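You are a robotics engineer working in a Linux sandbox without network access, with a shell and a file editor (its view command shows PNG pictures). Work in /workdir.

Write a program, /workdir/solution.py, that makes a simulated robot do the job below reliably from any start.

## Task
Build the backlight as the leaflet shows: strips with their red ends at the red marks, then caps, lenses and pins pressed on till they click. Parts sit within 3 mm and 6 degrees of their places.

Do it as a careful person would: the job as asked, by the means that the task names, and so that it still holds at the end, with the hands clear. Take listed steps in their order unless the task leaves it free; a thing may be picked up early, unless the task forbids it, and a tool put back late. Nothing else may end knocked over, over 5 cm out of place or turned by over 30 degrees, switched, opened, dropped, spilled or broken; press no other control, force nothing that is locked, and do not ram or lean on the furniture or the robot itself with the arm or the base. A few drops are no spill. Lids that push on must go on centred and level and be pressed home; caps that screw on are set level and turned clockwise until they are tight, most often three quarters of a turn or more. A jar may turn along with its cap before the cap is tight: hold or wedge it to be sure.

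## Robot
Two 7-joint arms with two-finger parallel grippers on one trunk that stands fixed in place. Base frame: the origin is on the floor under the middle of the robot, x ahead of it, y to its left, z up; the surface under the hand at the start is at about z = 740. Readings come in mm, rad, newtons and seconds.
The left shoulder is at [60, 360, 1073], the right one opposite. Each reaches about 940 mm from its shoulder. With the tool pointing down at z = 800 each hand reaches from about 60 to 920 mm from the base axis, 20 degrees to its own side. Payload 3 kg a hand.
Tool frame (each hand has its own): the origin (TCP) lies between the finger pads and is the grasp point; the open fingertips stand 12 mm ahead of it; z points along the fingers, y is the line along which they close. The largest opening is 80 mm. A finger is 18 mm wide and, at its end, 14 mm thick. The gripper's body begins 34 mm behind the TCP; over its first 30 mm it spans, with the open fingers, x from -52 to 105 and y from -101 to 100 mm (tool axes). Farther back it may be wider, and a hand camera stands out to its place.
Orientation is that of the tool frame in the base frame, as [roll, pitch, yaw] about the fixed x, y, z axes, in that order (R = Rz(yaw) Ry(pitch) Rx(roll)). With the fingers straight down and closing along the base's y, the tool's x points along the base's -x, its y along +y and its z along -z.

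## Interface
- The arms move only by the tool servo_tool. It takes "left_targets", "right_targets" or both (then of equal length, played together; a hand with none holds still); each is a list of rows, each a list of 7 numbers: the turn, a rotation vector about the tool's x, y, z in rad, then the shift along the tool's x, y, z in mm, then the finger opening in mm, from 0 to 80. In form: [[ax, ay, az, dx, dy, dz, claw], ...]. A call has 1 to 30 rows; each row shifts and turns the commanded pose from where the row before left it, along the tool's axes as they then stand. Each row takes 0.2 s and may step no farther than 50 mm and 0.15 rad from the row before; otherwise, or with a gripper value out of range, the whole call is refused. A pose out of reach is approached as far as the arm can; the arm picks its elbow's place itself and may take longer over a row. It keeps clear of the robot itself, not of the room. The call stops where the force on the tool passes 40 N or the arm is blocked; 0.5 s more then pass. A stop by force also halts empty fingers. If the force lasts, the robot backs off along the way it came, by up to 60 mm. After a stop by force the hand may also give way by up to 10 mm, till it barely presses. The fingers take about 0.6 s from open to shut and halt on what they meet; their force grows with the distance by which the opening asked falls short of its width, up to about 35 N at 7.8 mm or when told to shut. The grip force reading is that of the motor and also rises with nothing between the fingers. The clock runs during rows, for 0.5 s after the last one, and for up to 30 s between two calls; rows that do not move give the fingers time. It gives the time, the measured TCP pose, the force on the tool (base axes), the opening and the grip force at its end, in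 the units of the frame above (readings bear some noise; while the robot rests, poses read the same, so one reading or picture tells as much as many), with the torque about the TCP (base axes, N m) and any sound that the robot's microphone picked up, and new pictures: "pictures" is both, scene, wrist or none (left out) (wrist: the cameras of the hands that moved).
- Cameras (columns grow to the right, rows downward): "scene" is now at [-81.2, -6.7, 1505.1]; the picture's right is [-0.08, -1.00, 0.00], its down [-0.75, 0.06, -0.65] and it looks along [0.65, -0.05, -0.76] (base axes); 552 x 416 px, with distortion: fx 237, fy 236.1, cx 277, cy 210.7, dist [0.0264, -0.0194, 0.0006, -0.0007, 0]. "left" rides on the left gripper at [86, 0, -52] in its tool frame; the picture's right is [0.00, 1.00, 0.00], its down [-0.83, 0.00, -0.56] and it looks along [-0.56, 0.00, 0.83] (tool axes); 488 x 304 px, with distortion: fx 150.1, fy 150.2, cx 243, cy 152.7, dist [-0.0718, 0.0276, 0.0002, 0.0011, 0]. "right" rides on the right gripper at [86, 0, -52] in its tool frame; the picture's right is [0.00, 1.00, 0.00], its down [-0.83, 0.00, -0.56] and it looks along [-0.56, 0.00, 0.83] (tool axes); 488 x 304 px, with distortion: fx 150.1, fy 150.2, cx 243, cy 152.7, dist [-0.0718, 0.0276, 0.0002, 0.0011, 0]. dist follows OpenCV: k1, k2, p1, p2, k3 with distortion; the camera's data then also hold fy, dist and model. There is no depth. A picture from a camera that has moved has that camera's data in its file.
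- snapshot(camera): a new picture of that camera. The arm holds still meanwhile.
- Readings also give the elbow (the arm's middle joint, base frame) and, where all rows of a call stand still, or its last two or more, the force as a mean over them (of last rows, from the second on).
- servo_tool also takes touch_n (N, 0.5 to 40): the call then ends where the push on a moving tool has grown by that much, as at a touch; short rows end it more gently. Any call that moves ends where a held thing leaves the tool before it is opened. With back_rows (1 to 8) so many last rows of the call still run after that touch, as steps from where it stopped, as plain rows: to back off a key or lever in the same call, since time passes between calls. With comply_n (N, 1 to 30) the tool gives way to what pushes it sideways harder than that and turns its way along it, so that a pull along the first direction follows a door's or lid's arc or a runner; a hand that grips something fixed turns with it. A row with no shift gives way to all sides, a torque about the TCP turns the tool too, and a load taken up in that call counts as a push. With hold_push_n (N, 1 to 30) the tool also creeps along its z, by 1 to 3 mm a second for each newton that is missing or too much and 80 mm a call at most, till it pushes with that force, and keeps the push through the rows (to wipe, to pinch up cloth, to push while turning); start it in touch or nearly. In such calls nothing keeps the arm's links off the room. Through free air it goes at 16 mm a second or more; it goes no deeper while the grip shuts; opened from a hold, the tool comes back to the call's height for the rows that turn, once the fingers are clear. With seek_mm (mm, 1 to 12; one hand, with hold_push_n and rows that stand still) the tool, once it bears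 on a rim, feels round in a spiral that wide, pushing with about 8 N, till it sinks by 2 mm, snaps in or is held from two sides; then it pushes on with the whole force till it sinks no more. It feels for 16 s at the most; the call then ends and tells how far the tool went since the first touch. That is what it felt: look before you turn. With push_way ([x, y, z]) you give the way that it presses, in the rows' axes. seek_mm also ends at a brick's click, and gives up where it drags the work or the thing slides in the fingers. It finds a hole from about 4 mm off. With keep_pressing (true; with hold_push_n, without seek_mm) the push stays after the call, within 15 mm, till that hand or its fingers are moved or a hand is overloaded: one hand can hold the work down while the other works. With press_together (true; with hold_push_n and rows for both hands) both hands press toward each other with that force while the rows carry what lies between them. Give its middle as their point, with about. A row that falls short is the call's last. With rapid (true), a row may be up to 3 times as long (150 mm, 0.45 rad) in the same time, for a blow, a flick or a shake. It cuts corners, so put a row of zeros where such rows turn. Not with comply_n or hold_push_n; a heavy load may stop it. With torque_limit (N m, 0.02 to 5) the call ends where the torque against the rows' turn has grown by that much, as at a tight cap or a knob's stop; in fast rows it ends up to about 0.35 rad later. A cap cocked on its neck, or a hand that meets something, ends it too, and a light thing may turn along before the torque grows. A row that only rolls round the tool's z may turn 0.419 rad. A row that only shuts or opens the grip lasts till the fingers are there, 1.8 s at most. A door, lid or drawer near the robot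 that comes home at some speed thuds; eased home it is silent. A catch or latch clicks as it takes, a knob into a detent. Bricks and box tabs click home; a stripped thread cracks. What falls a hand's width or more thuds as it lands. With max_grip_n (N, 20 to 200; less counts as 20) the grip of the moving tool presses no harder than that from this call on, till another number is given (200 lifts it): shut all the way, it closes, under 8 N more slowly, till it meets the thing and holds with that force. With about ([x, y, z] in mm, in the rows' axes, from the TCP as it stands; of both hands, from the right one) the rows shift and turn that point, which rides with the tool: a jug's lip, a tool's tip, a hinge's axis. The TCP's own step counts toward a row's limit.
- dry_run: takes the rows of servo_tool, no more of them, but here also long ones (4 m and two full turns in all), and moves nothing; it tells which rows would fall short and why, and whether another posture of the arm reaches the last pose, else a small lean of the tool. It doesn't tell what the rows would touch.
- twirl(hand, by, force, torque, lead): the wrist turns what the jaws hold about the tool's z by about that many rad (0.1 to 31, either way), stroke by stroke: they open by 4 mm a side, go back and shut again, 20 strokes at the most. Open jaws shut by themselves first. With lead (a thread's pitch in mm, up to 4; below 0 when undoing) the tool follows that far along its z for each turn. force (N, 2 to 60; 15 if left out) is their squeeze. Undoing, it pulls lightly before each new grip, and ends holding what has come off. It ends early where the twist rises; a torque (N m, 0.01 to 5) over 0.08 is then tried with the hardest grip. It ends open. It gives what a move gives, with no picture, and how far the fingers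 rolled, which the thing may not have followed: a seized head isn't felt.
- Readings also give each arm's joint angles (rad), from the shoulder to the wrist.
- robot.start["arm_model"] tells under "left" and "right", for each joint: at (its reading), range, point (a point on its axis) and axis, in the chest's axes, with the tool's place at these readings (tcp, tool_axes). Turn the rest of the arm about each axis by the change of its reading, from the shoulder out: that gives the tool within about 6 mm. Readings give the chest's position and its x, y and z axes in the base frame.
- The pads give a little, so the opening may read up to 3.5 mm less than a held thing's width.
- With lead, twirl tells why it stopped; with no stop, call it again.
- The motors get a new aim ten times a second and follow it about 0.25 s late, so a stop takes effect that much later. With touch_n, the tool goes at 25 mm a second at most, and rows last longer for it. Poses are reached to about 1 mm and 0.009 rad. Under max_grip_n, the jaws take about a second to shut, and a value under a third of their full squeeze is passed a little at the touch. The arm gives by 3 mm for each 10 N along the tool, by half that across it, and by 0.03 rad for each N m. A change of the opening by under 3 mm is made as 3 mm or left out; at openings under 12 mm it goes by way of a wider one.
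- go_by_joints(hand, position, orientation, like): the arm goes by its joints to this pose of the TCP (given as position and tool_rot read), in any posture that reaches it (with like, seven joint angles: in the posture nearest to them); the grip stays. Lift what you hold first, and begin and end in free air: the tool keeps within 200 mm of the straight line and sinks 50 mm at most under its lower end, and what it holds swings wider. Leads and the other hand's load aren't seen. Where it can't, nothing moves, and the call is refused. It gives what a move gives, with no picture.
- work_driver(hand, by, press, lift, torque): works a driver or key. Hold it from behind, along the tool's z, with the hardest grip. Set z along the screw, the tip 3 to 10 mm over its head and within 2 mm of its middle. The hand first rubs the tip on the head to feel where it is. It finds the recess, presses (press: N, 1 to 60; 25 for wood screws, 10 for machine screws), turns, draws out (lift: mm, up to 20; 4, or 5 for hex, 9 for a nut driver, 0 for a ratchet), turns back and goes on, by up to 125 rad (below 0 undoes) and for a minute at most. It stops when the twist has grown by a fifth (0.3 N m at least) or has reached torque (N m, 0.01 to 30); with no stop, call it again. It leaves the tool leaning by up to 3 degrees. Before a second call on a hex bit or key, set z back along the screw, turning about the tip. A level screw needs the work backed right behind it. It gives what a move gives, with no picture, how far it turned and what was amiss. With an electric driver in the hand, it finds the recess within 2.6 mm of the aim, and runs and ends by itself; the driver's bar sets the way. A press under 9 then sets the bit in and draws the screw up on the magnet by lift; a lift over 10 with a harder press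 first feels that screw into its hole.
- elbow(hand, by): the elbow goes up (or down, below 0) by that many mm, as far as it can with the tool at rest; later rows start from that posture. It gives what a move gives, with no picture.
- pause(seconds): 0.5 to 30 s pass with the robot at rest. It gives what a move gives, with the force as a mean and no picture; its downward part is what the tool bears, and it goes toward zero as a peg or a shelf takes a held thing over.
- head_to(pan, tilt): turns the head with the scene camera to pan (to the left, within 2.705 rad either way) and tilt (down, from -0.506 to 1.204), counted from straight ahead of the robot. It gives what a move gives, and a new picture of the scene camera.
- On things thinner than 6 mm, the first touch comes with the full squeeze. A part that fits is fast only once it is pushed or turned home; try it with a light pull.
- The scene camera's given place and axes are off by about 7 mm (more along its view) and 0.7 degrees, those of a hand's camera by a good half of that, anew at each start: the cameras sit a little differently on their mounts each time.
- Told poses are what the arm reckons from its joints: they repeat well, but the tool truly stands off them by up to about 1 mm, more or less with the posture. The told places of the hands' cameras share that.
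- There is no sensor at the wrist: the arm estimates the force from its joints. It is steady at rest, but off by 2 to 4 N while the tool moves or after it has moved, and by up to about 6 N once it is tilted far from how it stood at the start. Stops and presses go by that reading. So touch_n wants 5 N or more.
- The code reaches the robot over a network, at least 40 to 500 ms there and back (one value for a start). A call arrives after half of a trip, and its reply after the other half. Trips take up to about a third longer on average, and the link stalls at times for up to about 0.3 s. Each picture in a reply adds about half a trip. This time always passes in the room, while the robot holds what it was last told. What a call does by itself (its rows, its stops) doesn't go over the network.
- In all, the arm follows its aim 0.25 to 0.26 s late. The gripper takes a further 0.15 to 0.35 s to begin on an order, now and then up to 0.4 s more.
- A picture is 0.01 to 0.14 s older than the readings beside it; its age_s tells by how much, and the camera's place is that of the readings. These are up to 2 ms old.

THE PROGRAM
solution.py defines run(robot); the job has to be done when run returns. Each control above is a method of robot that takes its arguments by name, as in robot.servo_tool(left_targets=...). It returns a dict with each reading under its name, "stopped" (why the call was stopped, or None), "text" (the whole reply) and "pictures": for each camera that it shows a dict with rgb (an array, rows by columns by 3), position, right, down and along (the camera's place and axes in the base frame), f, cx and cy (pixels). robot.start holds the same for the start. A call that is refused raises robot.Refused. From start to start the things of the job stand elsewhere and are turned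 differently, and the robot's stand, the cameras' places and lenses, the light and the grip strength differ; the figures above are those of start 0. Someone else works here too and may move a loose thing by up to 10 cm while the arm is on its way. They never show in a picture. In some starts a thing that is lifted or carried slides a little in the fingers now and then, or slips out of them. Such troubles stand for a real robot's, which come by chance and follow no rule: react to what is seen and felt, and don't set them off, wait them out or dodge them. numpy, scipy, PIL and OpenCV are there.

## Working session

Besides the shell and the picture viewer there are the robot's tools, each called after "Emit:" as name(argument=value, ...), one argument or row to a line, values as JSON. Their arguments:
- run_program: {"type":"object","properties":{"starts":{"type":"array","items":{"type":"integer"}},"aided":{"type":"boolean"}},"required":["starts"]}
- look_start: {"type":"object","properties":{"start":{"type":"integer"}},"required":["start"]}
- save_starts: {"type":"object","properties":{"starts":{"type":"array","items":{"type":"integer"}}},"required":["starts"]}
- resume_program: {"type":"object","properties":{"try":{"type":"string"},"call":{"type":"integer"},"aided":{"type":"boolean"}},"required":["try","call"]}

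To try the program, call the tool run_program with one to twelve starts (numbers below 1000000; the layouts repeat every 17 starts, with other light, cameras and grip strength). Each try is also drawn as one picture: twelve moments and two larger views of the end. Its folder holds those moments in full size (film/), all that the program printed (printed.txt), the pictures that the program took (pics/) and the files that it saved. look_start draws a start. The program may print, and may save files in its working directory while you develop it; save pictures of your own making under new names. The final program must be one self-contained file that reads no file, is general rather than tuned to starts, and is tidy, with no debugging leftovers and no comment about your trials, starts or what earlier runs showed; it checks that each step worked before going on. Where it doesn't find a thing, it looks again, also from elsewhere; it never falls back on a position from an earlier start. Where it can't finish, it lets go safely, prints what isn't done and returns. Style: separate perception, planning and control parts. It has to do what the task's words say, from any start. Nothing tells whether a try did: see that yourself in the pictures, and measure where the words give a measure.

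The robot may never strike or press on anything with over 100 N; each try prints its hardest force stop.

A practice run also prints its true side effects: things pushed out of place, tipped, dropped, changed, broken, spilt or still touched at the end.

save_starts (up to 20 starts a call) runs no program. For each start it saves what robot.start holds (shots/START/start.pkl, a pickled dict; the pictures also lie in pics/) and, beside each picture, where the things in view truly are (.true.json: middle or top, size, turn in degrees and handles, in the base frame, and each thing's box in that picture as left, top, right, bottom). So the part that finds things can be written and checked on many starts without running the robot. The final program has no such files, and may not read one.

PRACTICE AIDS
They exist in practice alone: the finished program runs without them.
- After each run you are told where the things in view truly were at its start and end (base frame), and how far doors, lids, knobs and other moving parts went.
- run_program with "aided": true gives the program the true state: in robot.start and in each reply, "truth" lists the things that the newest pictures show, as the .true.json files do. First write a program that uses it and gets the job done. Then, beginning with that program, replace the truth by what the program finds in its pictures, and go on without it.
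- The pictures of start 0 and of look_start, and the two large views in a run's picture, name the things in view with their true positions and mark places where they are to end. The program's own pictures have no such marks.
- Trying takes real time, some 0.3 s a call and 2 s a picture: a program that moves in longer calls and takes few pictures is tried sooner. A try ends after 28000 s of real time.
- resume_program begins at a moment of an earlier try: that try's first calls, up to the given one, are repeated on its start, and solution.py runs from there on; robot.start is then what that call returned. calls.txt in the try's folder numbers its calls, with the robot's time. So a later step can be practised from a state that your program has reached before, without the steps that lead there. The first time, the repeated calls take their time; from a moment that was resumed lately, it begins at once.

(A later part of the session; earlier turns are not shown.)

```bash
cd /workdir; wc -l src/*.py dev/*; cat src/a_geometry.py src/d_arm.py
```

```text
   311 src/a_geometry.py
   275 src/b1_view.py
   249 src/b2_chassis.py
   147 src/b3_parts.py
   222 src/b4_scene.py
    62 src/c1_reach.py
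    54 src/c2_relief.py
   328 src/c3_planner.py
   186 src/d_arm.py
   371 src/e_job.py
    52 dev/base0.py
    25 dev/c1.py
     1 dev/cal5L.pkl
    27 dev/close.py
    24 dev/e1.py
    64 dev/e2.py
    20 dev/e3.py
     5 dev/ed.py
    40 dev/harness.py
    35 dev/lay.py
    98 dev/lib.py
    10 dev/m1.py
    26 dev/m2.py
     8 dev/m3.py
    19 dev/m4.py
    14 dev/m5.py
    25 dev/m6.py
    17 dev/m7.py
     3 dev/mk.sh
    18 dev/mont.py
    16 dev/plans.py
     3 dev/q.py
    22 dev/seats.py
     3 dev/show.sh
    15 dev/t1.py
    40 dev/t2.py
    32 dev/t3.py
    25 dev/t4.py
    12 dev/t5.py
    18 dev/t6.py
    84 dev/t7.py
     6 dev/t8.py
    12 dev/t9.py
    76 dev/vis0.py
    38 dev/x0.py
    57 dev/x1.py
    32 dev/x2.py
    47 dev/x3.py
    23 dev/xd.py
    90 dev/xj.py
    52 dev/xp.py
  3439 total
"""Builds the backlight: three strips, six caps, nine lenses and two pins.

The file has five parts: geometry and the parts' drawings, perception,
planning, control, and the job itself.  Lengths are in mm, angles in rad.
"""
import contextlib
import copy
import functools
import itertools
from dataclasses import dataclass, field, replace

import cv2
import numpy as np
from scipy.ndimage import gaussian_filter1d
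from scipy.spatial.transform import Rotation

# =============================================================================
# Geometry
# =============================================================================

UP = np.array([0.0, 0.0, 1.0])
DEG = np.pi / 180


def vec(*values):
    return np.array(values, float)


def unit(vector):
    return vector / (np.linalg.norm(vector, axis=-1, keepdims=True) + 1e-12)


def wrap(angle):
    return (angle + np.pi) % (2 * np.pi) - np.pi


def heading(yaw):
    return vec(np.cos(yaw), np.sin(yaw), 0)


def bearing(vector):
    return float(np.arctan2(vector[1], vector[0]))


def apart(a, b):
    """Distance between two points as seen from above."""
    return float(np.hypot(a[0] - b[0], a[1] - b[1]))


def rotation(*vector):
    return cv2.Rodrigues(vec(*vector))[0]


class Frame:
    """A rigid placement; calling it maps local points to the outer frame."""

    def __init__(self, origin=(0, 0, 0), axes=np.eye(3)):
        self.origin = np.array(origin, float)
        self.axes = np.array(axes, float)

    @classmethod
    def level(cls, origin, yaw):
        return cls(origin, rotation(0, 0, yaw))

    @classmethod
    def nudge(cls, values):
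        """Three shifts followed by a rotation vector."""
        return cls(values[:3], rotation(*values[3:6]))

    def __call__(self, points):
        return np.asarray(points, float) @ self.axes.T + self.origin

    def __matmul__(self, other):
        return Frame(self(other.origin), self.axes @ other.axes)

    def inverse(self):
        return Frame(-self.axes.T @ self.origin, self.axes.T)

    @property
    def yaw(self):
        return bearing(self.axes[:, 0])

    @property
    def axis(self):
        return self.axes[:, 2]


@dataclass(frozen=True)
class Pose:
    """A tool pose with a level closing line.

    yaw is the way the hand camera faces and is not wrapped, so that it also
    tells how far the wrist is wound.  With lean above 0 the fingers point
    ahead and the camera sinks.
    """
    position: np.ndarray
    yaw: float
    lean: float = 0.0

    @property
    def frame(self):
        axes = rotation(0, 0, self.yaw) @ rotation(0, np.pi - self.lean, 0)
        return Frame(self.position, axes)

    @classmethod
    def placing(cls, tool_point, target, yaw, lean=0.0):
        """The pose that brings a point of the tool to the target."""
        return cls(target - cls(np.zeros(3), yaw, lean).frame(tool_point), yaw, lean)

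    @classmethod
    def near(cls, frame, yaw):
        """The pose nearest to a tool frame, wound about as far as yaw."""
        yaw += wrap(bearing(frame.axes[:, 1]) - np.pi / 2 - yaw)
        return cls(frame.origin, yaw, np.arctan2(frame.axis @ heading(yaw), -frame.axis[2]))

    def moved(self, shift):
        return replace(self, position=self.position + shift)

    def raised(self, height):
        return self.moved(height * UP)

    def steps_to(self, goal, longest, widest):
        """Even steps along the straight way to the goal."""
        shift, turn, tip = goal.position - self.position, goal.yaw - self.yaw, goal.lean - self.lean
        count = int(np.ceil(max(np.linalg.norm(shift) / longest, np.hypot(turn, tip) / widest, 1)))
        return [Pose(self.position + share * shift, self.yaw + share * turn, self.lean + share * tip)
                for share in np.arange(1, count + 1) / count]


def ring(radius, height, count=32):
    angles = np.arange(count) * 2 * np.pi / count
    return np.stack([radius * np.cos(angles), radius * np.sin(angles), np.full(count, float(height))], -1)


def grid(xs, ys, z=0.0):
    """Points in rows of equal y."""
    return np.stack([*np.meshgrid(xs, ys), np.full((len(ys), len(xs)), float(z))], -1)


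def block(xs, ys, top, bottom=0.0):
    """The corners of a box."""
    return np.array(list(itertools.product(xs, ys, (bottom, top))), float)


def slab(half, top, bottom=0.0):
    return block((-half[0], half[0]), (-half[1], half[1]), top, bottom)


# =============================================================================
# Drawings of the things
# =============================================================================

NOMINAL_TABLE = 740.0

# The chassis: origin under its middle, x away from the red marks.
CHASSIS_HALF = (171.8, 103.7)
WALL_HEIGHT = 19.3
WALL_THICKNESS = 3.0
FLOOR_HEIGHT = 5.5
RIB_ROWS = (-60.0, 0.0, 60.0)
RIB_HALF_WIDTH = 6.5
RIB_HEIGHT = 10.3
STUD_HEIGHT = 21.0
MARK_SPAN = (-165.2, -152.0)
MARK_HALF_WIDTH = 10.75
SOCKETS = ((-40.0, 30.0), (40.0, -30.0))
SOCKET_RADIUS = 7.75
SOCKET_BORE = 2.7
SOCKET_HEIGHT = 11.0
LAID_STRIP_HEIGHT = 13.0

# A strip: origin in the middle of its upper face, x away from the red end.
STRIP_HALF = (150.0, 10.0)
STRIP_THICKNESS = 2.0
STRIP_HOLES = (-118.0, 135.0)
HOLE_RADIUS = 2.3
DIODES = (-80.0, 0.0, 80.0)
DIODE_RADIUS = 2.5
DIODE_HEIGHT = 3.0
PLUG_SPAN = (-148.0, -136.0)
PLUG_HALF_WIDTH = 7.0
PLUG_HEIGHT = 6.7
PLUG = vec(sum(PLUG_SPAN) / 2, 0, PLUG_HEIGHT)

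# What the parts are supplied on: origin under the middle, x along the longer side.
TRAY_HEIGHT = 12.0
HOLDER_HALF = (90.0, 62.5)
HOLDER_HOLES = ((-69.0, -25.0, TRAY_HEIGHT), (-69.0, 25.0, TRAY_HEIGHT))
HOLDER_BORE = 3.0
BOARD_HALF = (65.0, 35.0)
RACK_HALF = (100.0, 67.5)
RACK_PLATE = 5.0
RACK_HEIGHT = 18.0
RACK_BAR = (84.0, 96.0)

# The leaflet: origin in the middle of its lower edge, x toward its back.
LEAFLET_HALF_WIDTH = 210.0
LEAFLET_HEIGHT = 265.0
LEAFLET_RAKE = 110.0
LEAFLET_DEPTH = 195.0

# Each thing as convex pieces.
CHASSIS_PIECES = (
    [slab(CHASSIS_HALF, FLOOR_HEIGHT)]
    + [block((x * CHASSIS_HALF[0], x * (CHASSIS_HALF[0] - WALL_THICKNESS)), (-CHASSIS_HALF[1], CHASSIS_HALF[1]),
             WALL_HEIGHT + 1) for x in (-1, 1)]
    + [block((-CHASSIS_HALF[0], CHASSIS_HALF[0]), (y * CHASSIS_HALF[1], y * (CHASSIS_HALF[1] - WALL_THICKNESS)),
             WALL_HEIGHT + 1) for y in (-1, 1)]
    + [slab((STRIP_HALF[0], RIB_HALF_WIDTH), LAID_STRIP_HEIGHT - STRIP_THICKNESS) + (0, y, 0) for y in RIB_ROWS]
    + [ring(HOLE_RADIUS, STUD_HEIGHT, 8) + (x, y, 0) for x in STRIP_HOLES for y in RIB_ROWS]
    + [ring(SOCKET_RADIUS, SOCKET_HEIGHT, 12) + (x, y, 0) for x, y in SOCKETS])
STRIP_PIECES = (
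    [block((x, x + 30), (-STRIP_HALF[1], STRIP_HALF[1]), 0, -STRIP_THICKNESS)
     for x in np.arange(-STRIP_HALF[0], STRIP_HALF[0], 30)]
    + [block(PLUG_SPAN, (-PLUG_HALF_WIDTH, PLUG_HALF_WIDTH), PLUG_HEIGHT)]
    + [ring(DIODE_RADIUS + 1, DIODE_HEIGHT, 8) + (x, 0, 0) for x in DIODES])
PIECES = {
    "chassis": CHASSIS_PIECES,
    "holder": [slab(HOLDER_HALF, TRAY_HEIGHT)],
    "board": [slab(BOARD_HALF, TRAY_HEIGHT)],
    "rack": [slab(RACK_HALF, RACK_PLATE)] + [block(x * vec(*RACK_BAR), (-RACK_HALF[1], RACK_HALF[1]), RACK_HEIGHT)
                                             for x in (-1, 1)],
    "leaflet": [block((share * LEAFLET_RAKE - 4, LEAFLET_DEPTH), (-LEAFLET_HALF_WIDTH - 4, LEAFLET_HALF_WIDTH + 4),
                      (share + 0.05) * LEAFLET_HEIGHT) for share in np.arange(0, 1, 0.05)],
}


@dataclass(frozen=True)
class Kind:
    """A small part, round about its z, with the origin in the middle of its drum.

    profile runs from the middle of the underside round to the middle of the
    top; each corner has its radius, its height and how light the face before it is.
    """
    name: str
    radius: float
    half_height: float
    profile: tuple
    colour: tuple
    brightness: tuple
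    side_light: float

    @property
    def pieces(self):
        corners = [ring(radius, height, 12) for radius, height, _ in self.profile]
        return [np.vstack(pair) for pair in zip(corners, corners[1:])]


CAP = Kind("cap", 6.0, 5.5,
           ((0, 2.5, 0), (2.6, 2.5, 0.1), (2.6, -5.5, 0.25), (6, -5.5, 1), (6, 4.7, 1), (5.3, 5.5, 1), (0, 5.5, 1)),
           (0.24, 0.45, 1.0), (80, 230), 0.42)
LENS = Kind("lens", 9.0, 4.1,
            ((0, -1, 0), (4.3, -1, 0.62), (4.3, -4.1, 0.9), (8.9, -4.1, 1), (8.9, 2.5, 1), (7.7, 4.1, 1),
             (2.3, 4.1, 1), (0, 4.1, 0.7)),
            (0.94, 0.99, 1.0), (130, 270), 0.34)
PIN = Kind("pin", 6.5, 4.0,
           ((0, -10.5, 0), (1.5, -10.5, 1), (2.5, -9.3, 1), (2.5, -4, 0.85), (6.5, -4, 1), (6.5, 4, 1), (3.5, 4, 1),
            (1, 16.7, 1), (0, 16.7, 1)),
           (1.0, 0.99, 0.88), (130, 270), 0.5)


@dataclass(eq=False)
class Part:
    """A part whose axis has fallen from upright by tilt, toward yaw."""
    kind: Kind
    centre: np.ndarray
    yaw: float = 0.0
    tilt: float = 0.0

    @classmethod
    def at(cls, kind, frame):
        return cls(kind, frame.origin, bearing(frame.axis), float(np.arccos(np.clip(frame.axis[2], -1, 1))))

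    @property
    def frame(self):
        return Frame(self.centre, rotation(0, 0, self.yaw) @ rotation(0, self.tilt, 0))

    @property
    def upright(self):
        return self.tilt < 12 * DEG

    @property
    def inverted(self):
        return self.tilt > 168 * DEG

    @property
    def clearance(self):
        """How far the centre lies above the lowest edge of the drum."""
        return self.kind.radius * np.sin(self.tilt) + self.kind.half_height * abs(np.cos(self.tilt))


# The gripper, in the tool frame.
CAMERA = vec(86, 0, -52)
CAMERA_TILT = 34 * DEG
CAMERA_PROFILE = ((32, -62), (68, -62), (88, -49), (105, -63), (105, -90))
FINGER_TIP = 12.0
FINGER_HALF_WIDTH = 9.0
FINGER_THICKNESS = 14.0


def finger_boxes(opening):
    """Lower and upper corners of the boxes that hold both fingers."""
    gap = opening / 2
    one = [((-FINGER_HALF_WIDTH, gap, -7), (FINGER_HALF_WIDTH, gap + FINGER_THICKNESS, FINGER_TIP)),
           ((-10, gap + 3, -16), (10, gap + 20, -4)),
           ((-11, gap + 5, -40), (11, gap + 27, -14))]
    other = [((a[0], -b[1], a[2]), (b[0], -a[1], b[2])) for a, b in one]
    return np.array(one + other, float)


PALM_BOX = np.array([(-32, -102, -100), (32, 102, -35)], float)


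# =============================================================================
# Control
# =============================================================================

class Setback(Exception):
    """A step did not work; the job takes stock and tries again."""


@dataclass
class Load:
    """What a hand holds: a strip (part None) or a part, with its frame in the tool's."""
    part: Part
    hold: Frame
    transfer: Transfer

    @property
    def points(self):
        return self.hold(np.vstack(self.part.kind.pieces if self.part else STRIP_PIECES))


class Arm:
    """One arm: turns routes of poses into rows and keeps its latest readings."""

    LONGEST_ROW = 47.0
    WIDEST_TURN = 0.14
    SETTLING_ROWS = 3
    GIVE_DOWNWARD, GIVE_SIDEWAYS, OUTWARD_CREEP = 0.4, 0.08, 0.08

    def __init__(self, robot, side):
        self.robot, self.side = robot, side
        self.optics, self.reach = Optics(), Reach(robot.start, side)
        self.reading = robot.start
        self.claw = min(self.opening, 80.0)
        self.load = None
        self._start_afresh()

    @property
    def tool(self):
        turn = Rotation.from_euler("xyz", self.reading[f"{self.side}_tool_rot"])
        return Frame(self.reading[f"{self.side}_position"], turn.as_matrix())

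    @property
    def opening(self):
        return float(self.reading[f"{self.side}_opening"])

    @property
    def force(self):
        return vec(*self.reading[f"{self.side}_contact_force"])

    @property
    def stands(self):
        """Where the tool is, as against where it was sent."""
        return Pose.near(self.tool, self.pose.yaw)

    @property
    def clicked(self):
        return any(sound in self.reading["text"].partition("heard")[2] for sound in ("snap", "click"))

    @property
    def load_points(self):
        return self.load.points if self.load else np.zeros((0, 3))

    def _start_afresh(self):
        """After a stop, the next rows start from where the tool stands."""
        self.aim = self.tool
        roll = self.reach.mirror * self.reading[f"{self.side}_joint angles"][6]
        self.pose = Pose.near(self.aim, self.reach.outward(self.aim.origin) + roll)

    def move(self, *route, claw=None, pace=LONGEST_ROW, rest=0, pictures=None, **options):
        """Follows the route and then rests for some rows; returns why it stopped, or None."""
        self.claw = self.claw if claw is None else float(np.clip(claw, 0, 80))
        steps, here = [], self.pose
        for goal in route:
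            if not np.allclose([*goal.position, goal.yaw, goal.lean], [*here.position, here.yaw, here.lean],
                               rtol=0, atol=1e-4):
                steps += here.steps_to(goal, pace, self.WIDEST_TURN)
                here = goal
        steps += [None] * max(rest, not steps)
        for first in range(0, len(steps), 30):
            rows = []
            for pose in steps[first:first + 30]:
                row = Frame() if pose is None else self.aim.inverse() @ pose.frame
                rows.append([*Rotation.from_matrix(row.axes).as_rotvec().tolist(), *row.origin.tolist(), self.claw])
                if pose is not None:
                    self.aim, self.pose = pose.frame, pose
            if pictures and first + 30 >= len(steps):
                options["pictures"] = pictures
            self.reading = self.robot.servo_tool(**{f"{self.side}_targets": rows}, **options)
            stopped = self.reading["stopped"] or ("out of reach" if "out of reach" in self.reading["text"] else None)
            if stopped or "hold_push_n" in options:
                self._start_afresh()
            if self.load and self.opening < 3:
                self.load = None
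                raise Setback(f"the {self.side} hand lost its load")
            if stopped:
                return stopped
        return None

    def travel(self, route, **options):
        """Follows a route through free air and makes sure that the tool has arrived."""
        for _ in range(3):
            if len(route) > 1 and self.reach.swivel(self.tool, self.reading[f"{self.side}_elbow"]) > 25 * DEG:
                self.reading = self.robot.elbow(hand=self.side, by=300)
            stopped = self.move(*route, rest=self.SETTLING_ROWS, **options)
            if stopped and stopped != "out of reach":
                raise Setback(f"the {self.side} arm stopped on its way: {stopped}")
            miss = route[-1].frame.inverse() @ self.tool
            if np.linalg.norm(miss.origin) < 2.5 and Rotation.from_matrix(miss.axes).magnitude() < 0.025:
                return
            if np.linalg.norm(miss.origin) > 25:
                break
            self.move(rest=self.SETTLING_ROWS)
            self._start_afresh()
            route = route[-1:]
        raise Setback(f"the {self.side} arm did not arrive")

    def look(self, route, **options):
        """Follows a route and returns the hand camera's view from its end."""
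        self.travel(route, pictures="wrist", **options)
        pictures = self.reading["pictures"]
        if self.side not in pictures:
            pictures = self.robot.snapshot(camera=self.side)["pictures"]
        return View(pictures[self.side], self.optics, self.tool, self.opening, self.load_points)

    def rise(self, height):
        """Goes straight up, out of any touch."""
        self.move(self.pose.raised(height), pace=20, rest=self.SETTLING_ROWS)
        self._start_afresh()

    def lower(self, goal, beyond=0.0):
        """Goes down to the goal, or that far beyond it, unless it touches first.

        The way is corrected by what the tool now stands off its aim, and ends
        in a straight descent.  Returns how far above the goal the tool ends.
        """
        stands = self.stands
        aim = Pose(goal.position + self.pose.position - stands.position,
                   goal.yaw + self.pose.yaw - stands.yaw, goal.lean + self.pose.lean - stands.lean)
        above = aim.raised(0.7 * max(0.0, self.pose.position[2] - aim.position[2]))
        stopped = self.move(above, aim.raised(-beyond), pace=4, rest=1, touch_n=6)
        # The force reading drifts while the tool moves, so an early stop is tried once more.
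        if stopped and self.height_over(goal) > 3:
            self.move(self.pose.raised(-self.height_over(goal) - beyond), pace=3, rest=1, touch_n=6)
        return self.height_over(goal)

    def height_over(self, pose):
        return self.tool.origin[2] - pose.position[2]

    def take(self, part, transfer):
        """From above the pick, goes down and shuts the fingers on a part or a strip."""
        if self.lower(transfer.pick, transfer.spare) > 2:
            raise Setback("the fingers met something on their way down")
        hold = Frame(self.tool.inverse()(transfer.pick.position) * (1, 0, 1)) @ transfer.hold
        self.move(claw=0, rest=2)
        if self.opening < 3 or transfer.seating and not -4.5 < self.opening - transfer.width < 1:
            self.release(transfer.opening)
            raise Setback("the fingers did not find what was seen")
        self.load = Load(part, hold, transfer)

    def release(self, opening):
        self.load = None
        self.move(claw=opening, rest=1)
        self.rise(30)

    def bear_down(self, force):
        """From a touch, presses straight down with nearly that force; returns whether something clicked.

        The arm tends outward as it presses, so it is held back and gives way to what it feels from the side.
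        """
        depth = (force - self.force[2]) * self.GIVE_DOWNWARD
        inward = -self.OUTWARD_CREEP * heading(self.reach.outward(self.pose.position))
        aside = self.GIVE_SIDEWAYS * self.force * (1, 1, 0)
        self.move(self.pose.moved(depth * (inward - UP) + aside), pace=3, rest=1)
        return self.clicked

    def ease_off(self):
        """Takes back the push; returns whether something has clicked meanwhile."""
        self.move(self.stands, pace=8, rest=1)
        return self.clicked

    def feel_in(self):
        """Feels round for the hole or the stud under the load; returns whether something clicked."""
        self.move(rest=5, hold_push_n=12, seek_mm=3)
        return self.clicked
```

```bash
cd /workdir; cat src/e_job.py
```

```text
# =============================================================================
# The job
# =============================================================================

class Job:
    """Works through the leaflet's steps; after a setback it takes stock and goes on."""

    STAGES = (None, CAP, LENS, PIN)
    PATIENCE = 7
    HOVER = 22.0
    CLOSE_LOOK = 125.0

    def __init__(self, robot):
        self.scene = Scene()
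        self.arms = {side: Arm(robot, side) for side in ("left", "right")}
        self.surveys = 0
        self.attempts = []

    def build(self):
        if self.persevere(self.get_ready, lambda: all(arm.optics.calibrated for arm in self.arms.values())):
            all(self.finish_stage(kind) for kind in self.STAGES)

    def persevere(self, step, done, limit=PATIENCE):
        """Repeats a step until done() holds, taking stock after each setback; returns whether it came to hold."""
        setbacks, upset = 0, False
        for _ in range(3 * limit):
            if done() or setbacks > limit:
                break
            try:
                if upset:
                    self.take_stock()
                upset = False
                step()
            except Setback as setback:
                print(f"Trying again: {setback}.")
                setbacks, upset = setbacks + 1, True
                self.get_clear()
        return done()

    def finish_stage(self, kind):
        for _ in range(3):
            while self.scene.open_seats(kind):
                count = len(self.scene.open_seats(kind))
                if not self.persevere(lambda: self.advance(kind), lambda: len(self.scene.open_seats(kind)) < count):
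                    return False
            if self.confirm(kind):
                return True
        return False

    def advance(self, kind):
        """One pick, unless a hand is loaded already, and one put."""
        if not any(arm.load for arm in self.arms.values()):
            self.fetch_part(kind) if kind else self.fetch_strip()
        for arm in self.arms.values():
            if arm.load and not arm.load.transfer.seating:
                self.set_down(arm)
            elif arm.load:
                self.seat_part(arm) if kind else self.lay_strip(arm)

    # Getting about

    def plan(self, without=None):
        return Planner(self.scene, self.arms, without)

    def way(self, arm, goal):
        """A route to the goal, with the other arm out of the way."""
        for other in self.arms.values():
            if other is not arm:
                self.park(other)
        return self.route(arm, goal)

    def route(self, arm, goal):
        load = arm.load_points
        if arm.load and not arm.load.part:
            load = np.vstack([load, load + 15 * UP])
        route = goal and self.plan().route(arm.side, goal, load)
        if not route:
            raise Setback(f"the {arm.side} arm finds no way")
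        return route

    def park(self, arm):
        parking = self.plan().parking(arm.side)
        if np.linalg.norm(arm.pose.position - parking.position) > 20:
            arm.travel(self.route(arm, parking))

    def look_at(self, arm, point, distance=CLOSE_LOOK, slant=0.0, yaws=Planner.YAWS):
        _, pose = self.plan().look(arm.side, point, distance, slant, yaws)
        return arm.look(self.way(arm, pose))

    def nearest_arm(self, point):
        plan = self.plan()
        return min(self.arms.values(), key=lambda arm: plan.look(arm.side, point, self.CLOSE_LOOK)[0]
                   + apart(point, arm.reach.shoulder) / 100)

    def get_clear(self):
        """Lifts the hands out of the work."""
        for arm in self.arms.values():
            with contextlib.suppress(Setback):
                if arm.pose.position[2] < self.scene.table + 120:
                    arm.rise(45)
                    arm.move(arm.reach.within(arm.pose, 640), rest=1)

    def wind_up(self):
        """Lets go of what is still held, clears the hands and tells what isn't done."""
        for step in (self.let_go, self.park):
            for arm in self.arms.values():
                try:
                    step(arm)
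                except Setback as setback:
                    print(f"While clearing up: {setback}.")
                    self.get_clear()
        undone = [str(seat) for seat in self.scene.seats if not seat.filled]
        print("Not done: " + ", ".join(undone) if undone else "The backlight is built.")

    def let_go(self, arm):
        """Puts a load back where it came from."""
        if arm.load:
            transfer = arm.load.transfer
            arm.travel(self.way(arm, transfer.pick.raised(self.HOVER)))
            arm.lower(transfer.pick, beyond=1)
            arm.release(transfer.opening)

    # Taking stock

    def overlook(self, arm):
        return [arm.look(self.way(arm, pose), claw=None if arm.load else 30)
                for pose in self.plan().stations(arm.side, self.surveys)]

    def take_stock(self):
        """Surveys the whole table, each time from other places; returns each arm's views."""
        views = {}
        for side, arm in self.arms.items():
            views[side] = self.overlook(arm)
            if not arm.optics.calibrated:
                balance_colours(views[side], self.scene.table)
        self.surveys += 1
        self.scene.survey(views["left"] + views["right"])
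        if "chassis" not in self.scene.furniture:
            raise Setback("the chassis is not in sight")
        return views

    def get_ready(self):
        """Finds everything, feels for the table's height and calibrates the hand cameras on the chassis."""
        views = self.take_stock()
        self.feel_table(self.arms["right"])
        for side in ("right", "left"):
            arm = self.arms[side]
            views[side] += [arm.look(self.way(arm, pose), claw=50) for pose in self.plan().calibration_looks(side)]
            chassis = calibrate(views[side], Frame.level((*self.scene.chassis.origin[:2], self.scene.table),
                                                         self.scene.chassis.yaw))
            if chassis is None:
                raise Setback(f"the {side} camera's views of the chassis don't agree")
        self.scene.survey(views["left"] + views["right"])

    def feel_table(self, arm):
        touch = self.plan().probe(arm.side)
        arm.travel(self.way(arm, touch and touch.raised(25)), claw=13)
        height = arm.lower(touch, beyond=15)
        arm.rise(30)
        if abs(height) > 14:
            raise Setback("the table is not where it was expected")
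        self.scene.table += height

    def track_chassis(self, view):
        chassis = self.scene.track_chassis(view)
        if chassis is None:
            raise Setback("the chassis is not where it was")
        return chassis

    def confirm(self, kind):
        """Looks over the seats of one kind; those seen to be empty count as open again."""
        seats = [seat for seat in self.scene.seats if seat.kind is kind]
        unseen = list(seats)

        def look():
            point = self.scene.chassis(unseen[0].point * (0.8, 0.5, 1))
            view = self.look_at(self.nearest_arm(point), point, 200)
            self.track_chassis(view)
            for seat in [seat for seat in unseen if apart(self.scene.chassis(seat.point), view.camera.origin) < 170]:
                filled = self.scene.shows_filled(view, seat)
                if filled is not None:
                    seat.filled = bool(filled)
                    unseen.remove(seat)

        self.persevere(look, lambda: not unseen, 2)
        return all(seat.filled for seat in seats)

    def tried(self, point):
        return sum(apart(point, other) < 15 for other in self.attempts)

    # Strips

    def choose_strip(self):
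        """The strip to take next, with the way to take it; what lies on top or over the chassis goes first."""
        def rank(strip):
            in_the_way = self.scene.over_chassis(strip(np.vstack(STRIP_PIECES))).any()
            return (self.tried(strip.origin) + 3 * self.scene.buried(strip) - 2 * in_the_way,
                    apart(strip.origin, self.scene.chassis.origin))

        for strip in sorted(self.scene.strips, key=rank):
            transfer = self.plan(strip).strip_transfer(strip)
            if transfer:
                return strip, transfer
        raise Setback("no strip that can be taken is in sight")

    def fetch_strip(self):
        strip, transfer = self.choose_strip()
        self.attempts.append(strip.origin)
        arm = self.arms[transfer.side]
        view = arm.look(self.way(arm, transfer.pick.raised(30)), claw=transfer.opening)
        seen = fit_strip([view], strip, (3, 3, 1, 0.02, 0.01, 0.02))
        if seen is None:
            raise Setback("a strip is not where it was")
        transfer.pick = self.plan().laying(arm.side, transfer.hold, seen)
        arm.take(None, transfer)
        self.scene.forget(strip)

    def lay_strip(self, arm):
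        width = arm.load.transfer.width
        _, choice = self.plan().rib(arm.side, arm.load.hold, width)
        if choice is None:
            self.let_go(arm)
            raise Setback("no rib can be reached with the strip")
        seat, put = choice
        for height in (50, 20):
            view = arm.look(self.way(arm, put.raised(height)) if height > 30 else [put.raised(height)])
            hold = strip_in_hand(view, arm.load.hold)
            if hold is None:
                self.let_go(arm)
                raise Setback("the strip has shifted in the hand")
            arm.load.hold = hold
            put = self.plan().laying(arm.side, hold, self.track_chassis(view) @ Frame(seat.point))
        if arm.lower(put, beyond=1.5) > 2:
            raise Setback("the strip did not go over its studs")
        arm.release(width + 6)
        view = self.look_at(arm, self.scene.chassis(seat.point), 170)
        seat.filled = True
        self.track_chassis(view)
        if not self.scene.shows_filled(view, seat):
            seat.filled = False
            raise Setback("the strip does not lie flat on its rib")

    # Caps, lenses and pins

    def choose_part(self, kind):
        """The most promising part; from afar a lens and a pin may be taken for each other."""
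        def doubt(part):
            return self.tried(part.centre) + 1.5 * (part.kind is not kind) + 0.5 * (not part.upright)

        parts = [part for part in self.scene.parts if part.kind is kind
                 or CAP not in (kind, part.kind) and not self.tried(part.centre)]
        if not parts:
            raise Setback(f"no loose {kind.name} is in sight")
        return min(parts, key=lambda part: (doubt(part), apart(part.centre, self.scene.chassis.origin)))

    def examine(self, views, part):
        """Replaces a part in the scene by what these close views show."""
        self.scene.forget(part)
        sightings = identify(views, part, 6)
        if min(sighting.quality for sighting in sightings) < 0.35:
            raise Setback(f"a {part.kind.name} is not where it was")
        part = self.scene.settle(sightings, self.scene.ground())
        self.scene.parts.append(part)
        return part

    def inspect(self, arm, part):
        """Looks closely at a part and its neighbours; returns the part, or None if it is gone, and the views."""
        views = [self.look_at(arm, part.centre)]
        self.scene.review(views[0], part.centre, 50)
        near = [other for other in self.scene.parts
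                if (other.kind is CAP) == (part.kind is CAP) and apart(other.centre, part.centre) < 30]
        if not near:
            return None, views
        part = min(near, key=lambda other: apart(other.centre, part.centre))
        if not part.upright and not part.inverted:
            yaws = part.yaw + (np.pi / 2 if part.kind is PIN else 0) + vec(0, -20, 20, 180, 160, 200) * DEG
            _, pose = self.plan().look(arm.side, part.centre, 110, 30 * DEG, yaws)
            if pose:
                views.append(arm.look(self.way(arm, pose)))
                part = self.examine(views, part)
        return part, views

    def fetch_part(self, kind):
        part = self.choose_part(kind)
        self.attempts.append(part.centre)
        part, views = self.inspect(self.nearest_arm(part.centre), part)
        for _ in range(3):
            if part is None or part.kind is not kind:
                return
            transfer = self.plan(part).part_transfer(part)
            if transfer is None:
                raise Setback(f"a {kind.name} can't be taken")
            arm, planned = self.arms[transfer.side], part
            if views[0].optics is not arm.optics:
                views = [self.look_at(arm, part.centre)]
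            hover = arm.look(self.way(arm, transfer.pick.raised(self.HOVER)), claw=transfer.opening)
            part = self.examine(views + [hover], part)
            if (part.kind is kind and np.linalg.norm(part.centre - planned.centre) < 2
                    and part.frame.axis @ planned.frame.axis > np.cos(8 * DEG)):
                break
            views.append(hover)
        else:
            raise Setback(f"the views of a {kind.name} don't agree")
        transfer.pick = transfer.pick.moved(part.centre - planned.centre)
        arm.take(part, transfer)
        self.scene.forget(part)

    def seat_part(self, arm):
        part, grip, transfer = arm.load.part, arm.load.hold.origin, arm.load.transfer
        _, choice = self.plan().seat(arm.side, part.kind, grip, transfer.put_lean)
        if choice is None:
            transfer.seating = False
            raise Setback(f"no seat can be reached with the {part.kind.name}")
        seat, put = choice
        transfer.seating = False
        route = self.way(arm, put.raised(self.HOVER))
        for _ in range(2):
            chassis = self.track_chassis(arm.look(route))
            put = Pose.placing(grip, chassis(seat.point), put.yaw, put.lean)
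            if self.press_home(arm, put):
                seat.filled = True
                return arm.release(transfer.width + 8)
            route = [put.raised(self.HOVER)]
        raise Setback(f"the {part.kind.name} did not click")

    @staticmethod
    def press_home(arm, put):
        """Sets the load on its seat and, once it is in, presses ever harder; returns whether it clicked."""
        def is_in():
            return arm.height_over(put) < 2.6

        arm.lower(put, beyond=1)
        clicked = False
        for effort in (lambda: arm.bear_down(13),) * 3 + (arm.feel_in,):
            clicked = effort()
            if clicked or is_in():
                break
        if not clicked and arm.height_over(put) < 3.5:
            clicked = any(arm.bear_down(force) for force in (25, 33, 37, 38, 46))
        return arm.ease_off() or clicked

    def set_down(self, arm):
        """Puts a part down in its new attitude, on a place that a look has shown to be free."""
        part, transfer = arm.load.part, arm.load.transfer
        _, choice = self.plan().place(arm.side, part, arm.load.hold, transfer.put_lean)
        if choice is None:
            self.let_go(arm)
            raise Setback(f"there is no place for the {part.kind.name}")
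        place, put = choice
        view = self.look_at(arm, place)
        self.scene.review(view, place, 50)
        in_holder = place[2] > self.scene.table + 1
        seen = find_hole(view, place) if in_holder else place
        if seen is None or not (in_holder or is_table(view.colours(place + ring(15, 0))).mean() > 0.7):
            raise Setback(f"the place for the {part.kind.name} is not free")
        put = put.moved(seen - place)
        arm.travel(self.way(arm, put.raised(self.HOVER)))
        arm.lower(put, beyond=0.5)
        part = Part.at(part.kind, arm.tool @ arm.load.hold)
        arm.release(transfer.width + 12)
        self.scene.parts.append(replace(part, centre=seen + part.clearance * UP))


def run(robot):
    job = Job(robot)
    try:
        job.build()
    finally:
        job.wind_up()
```

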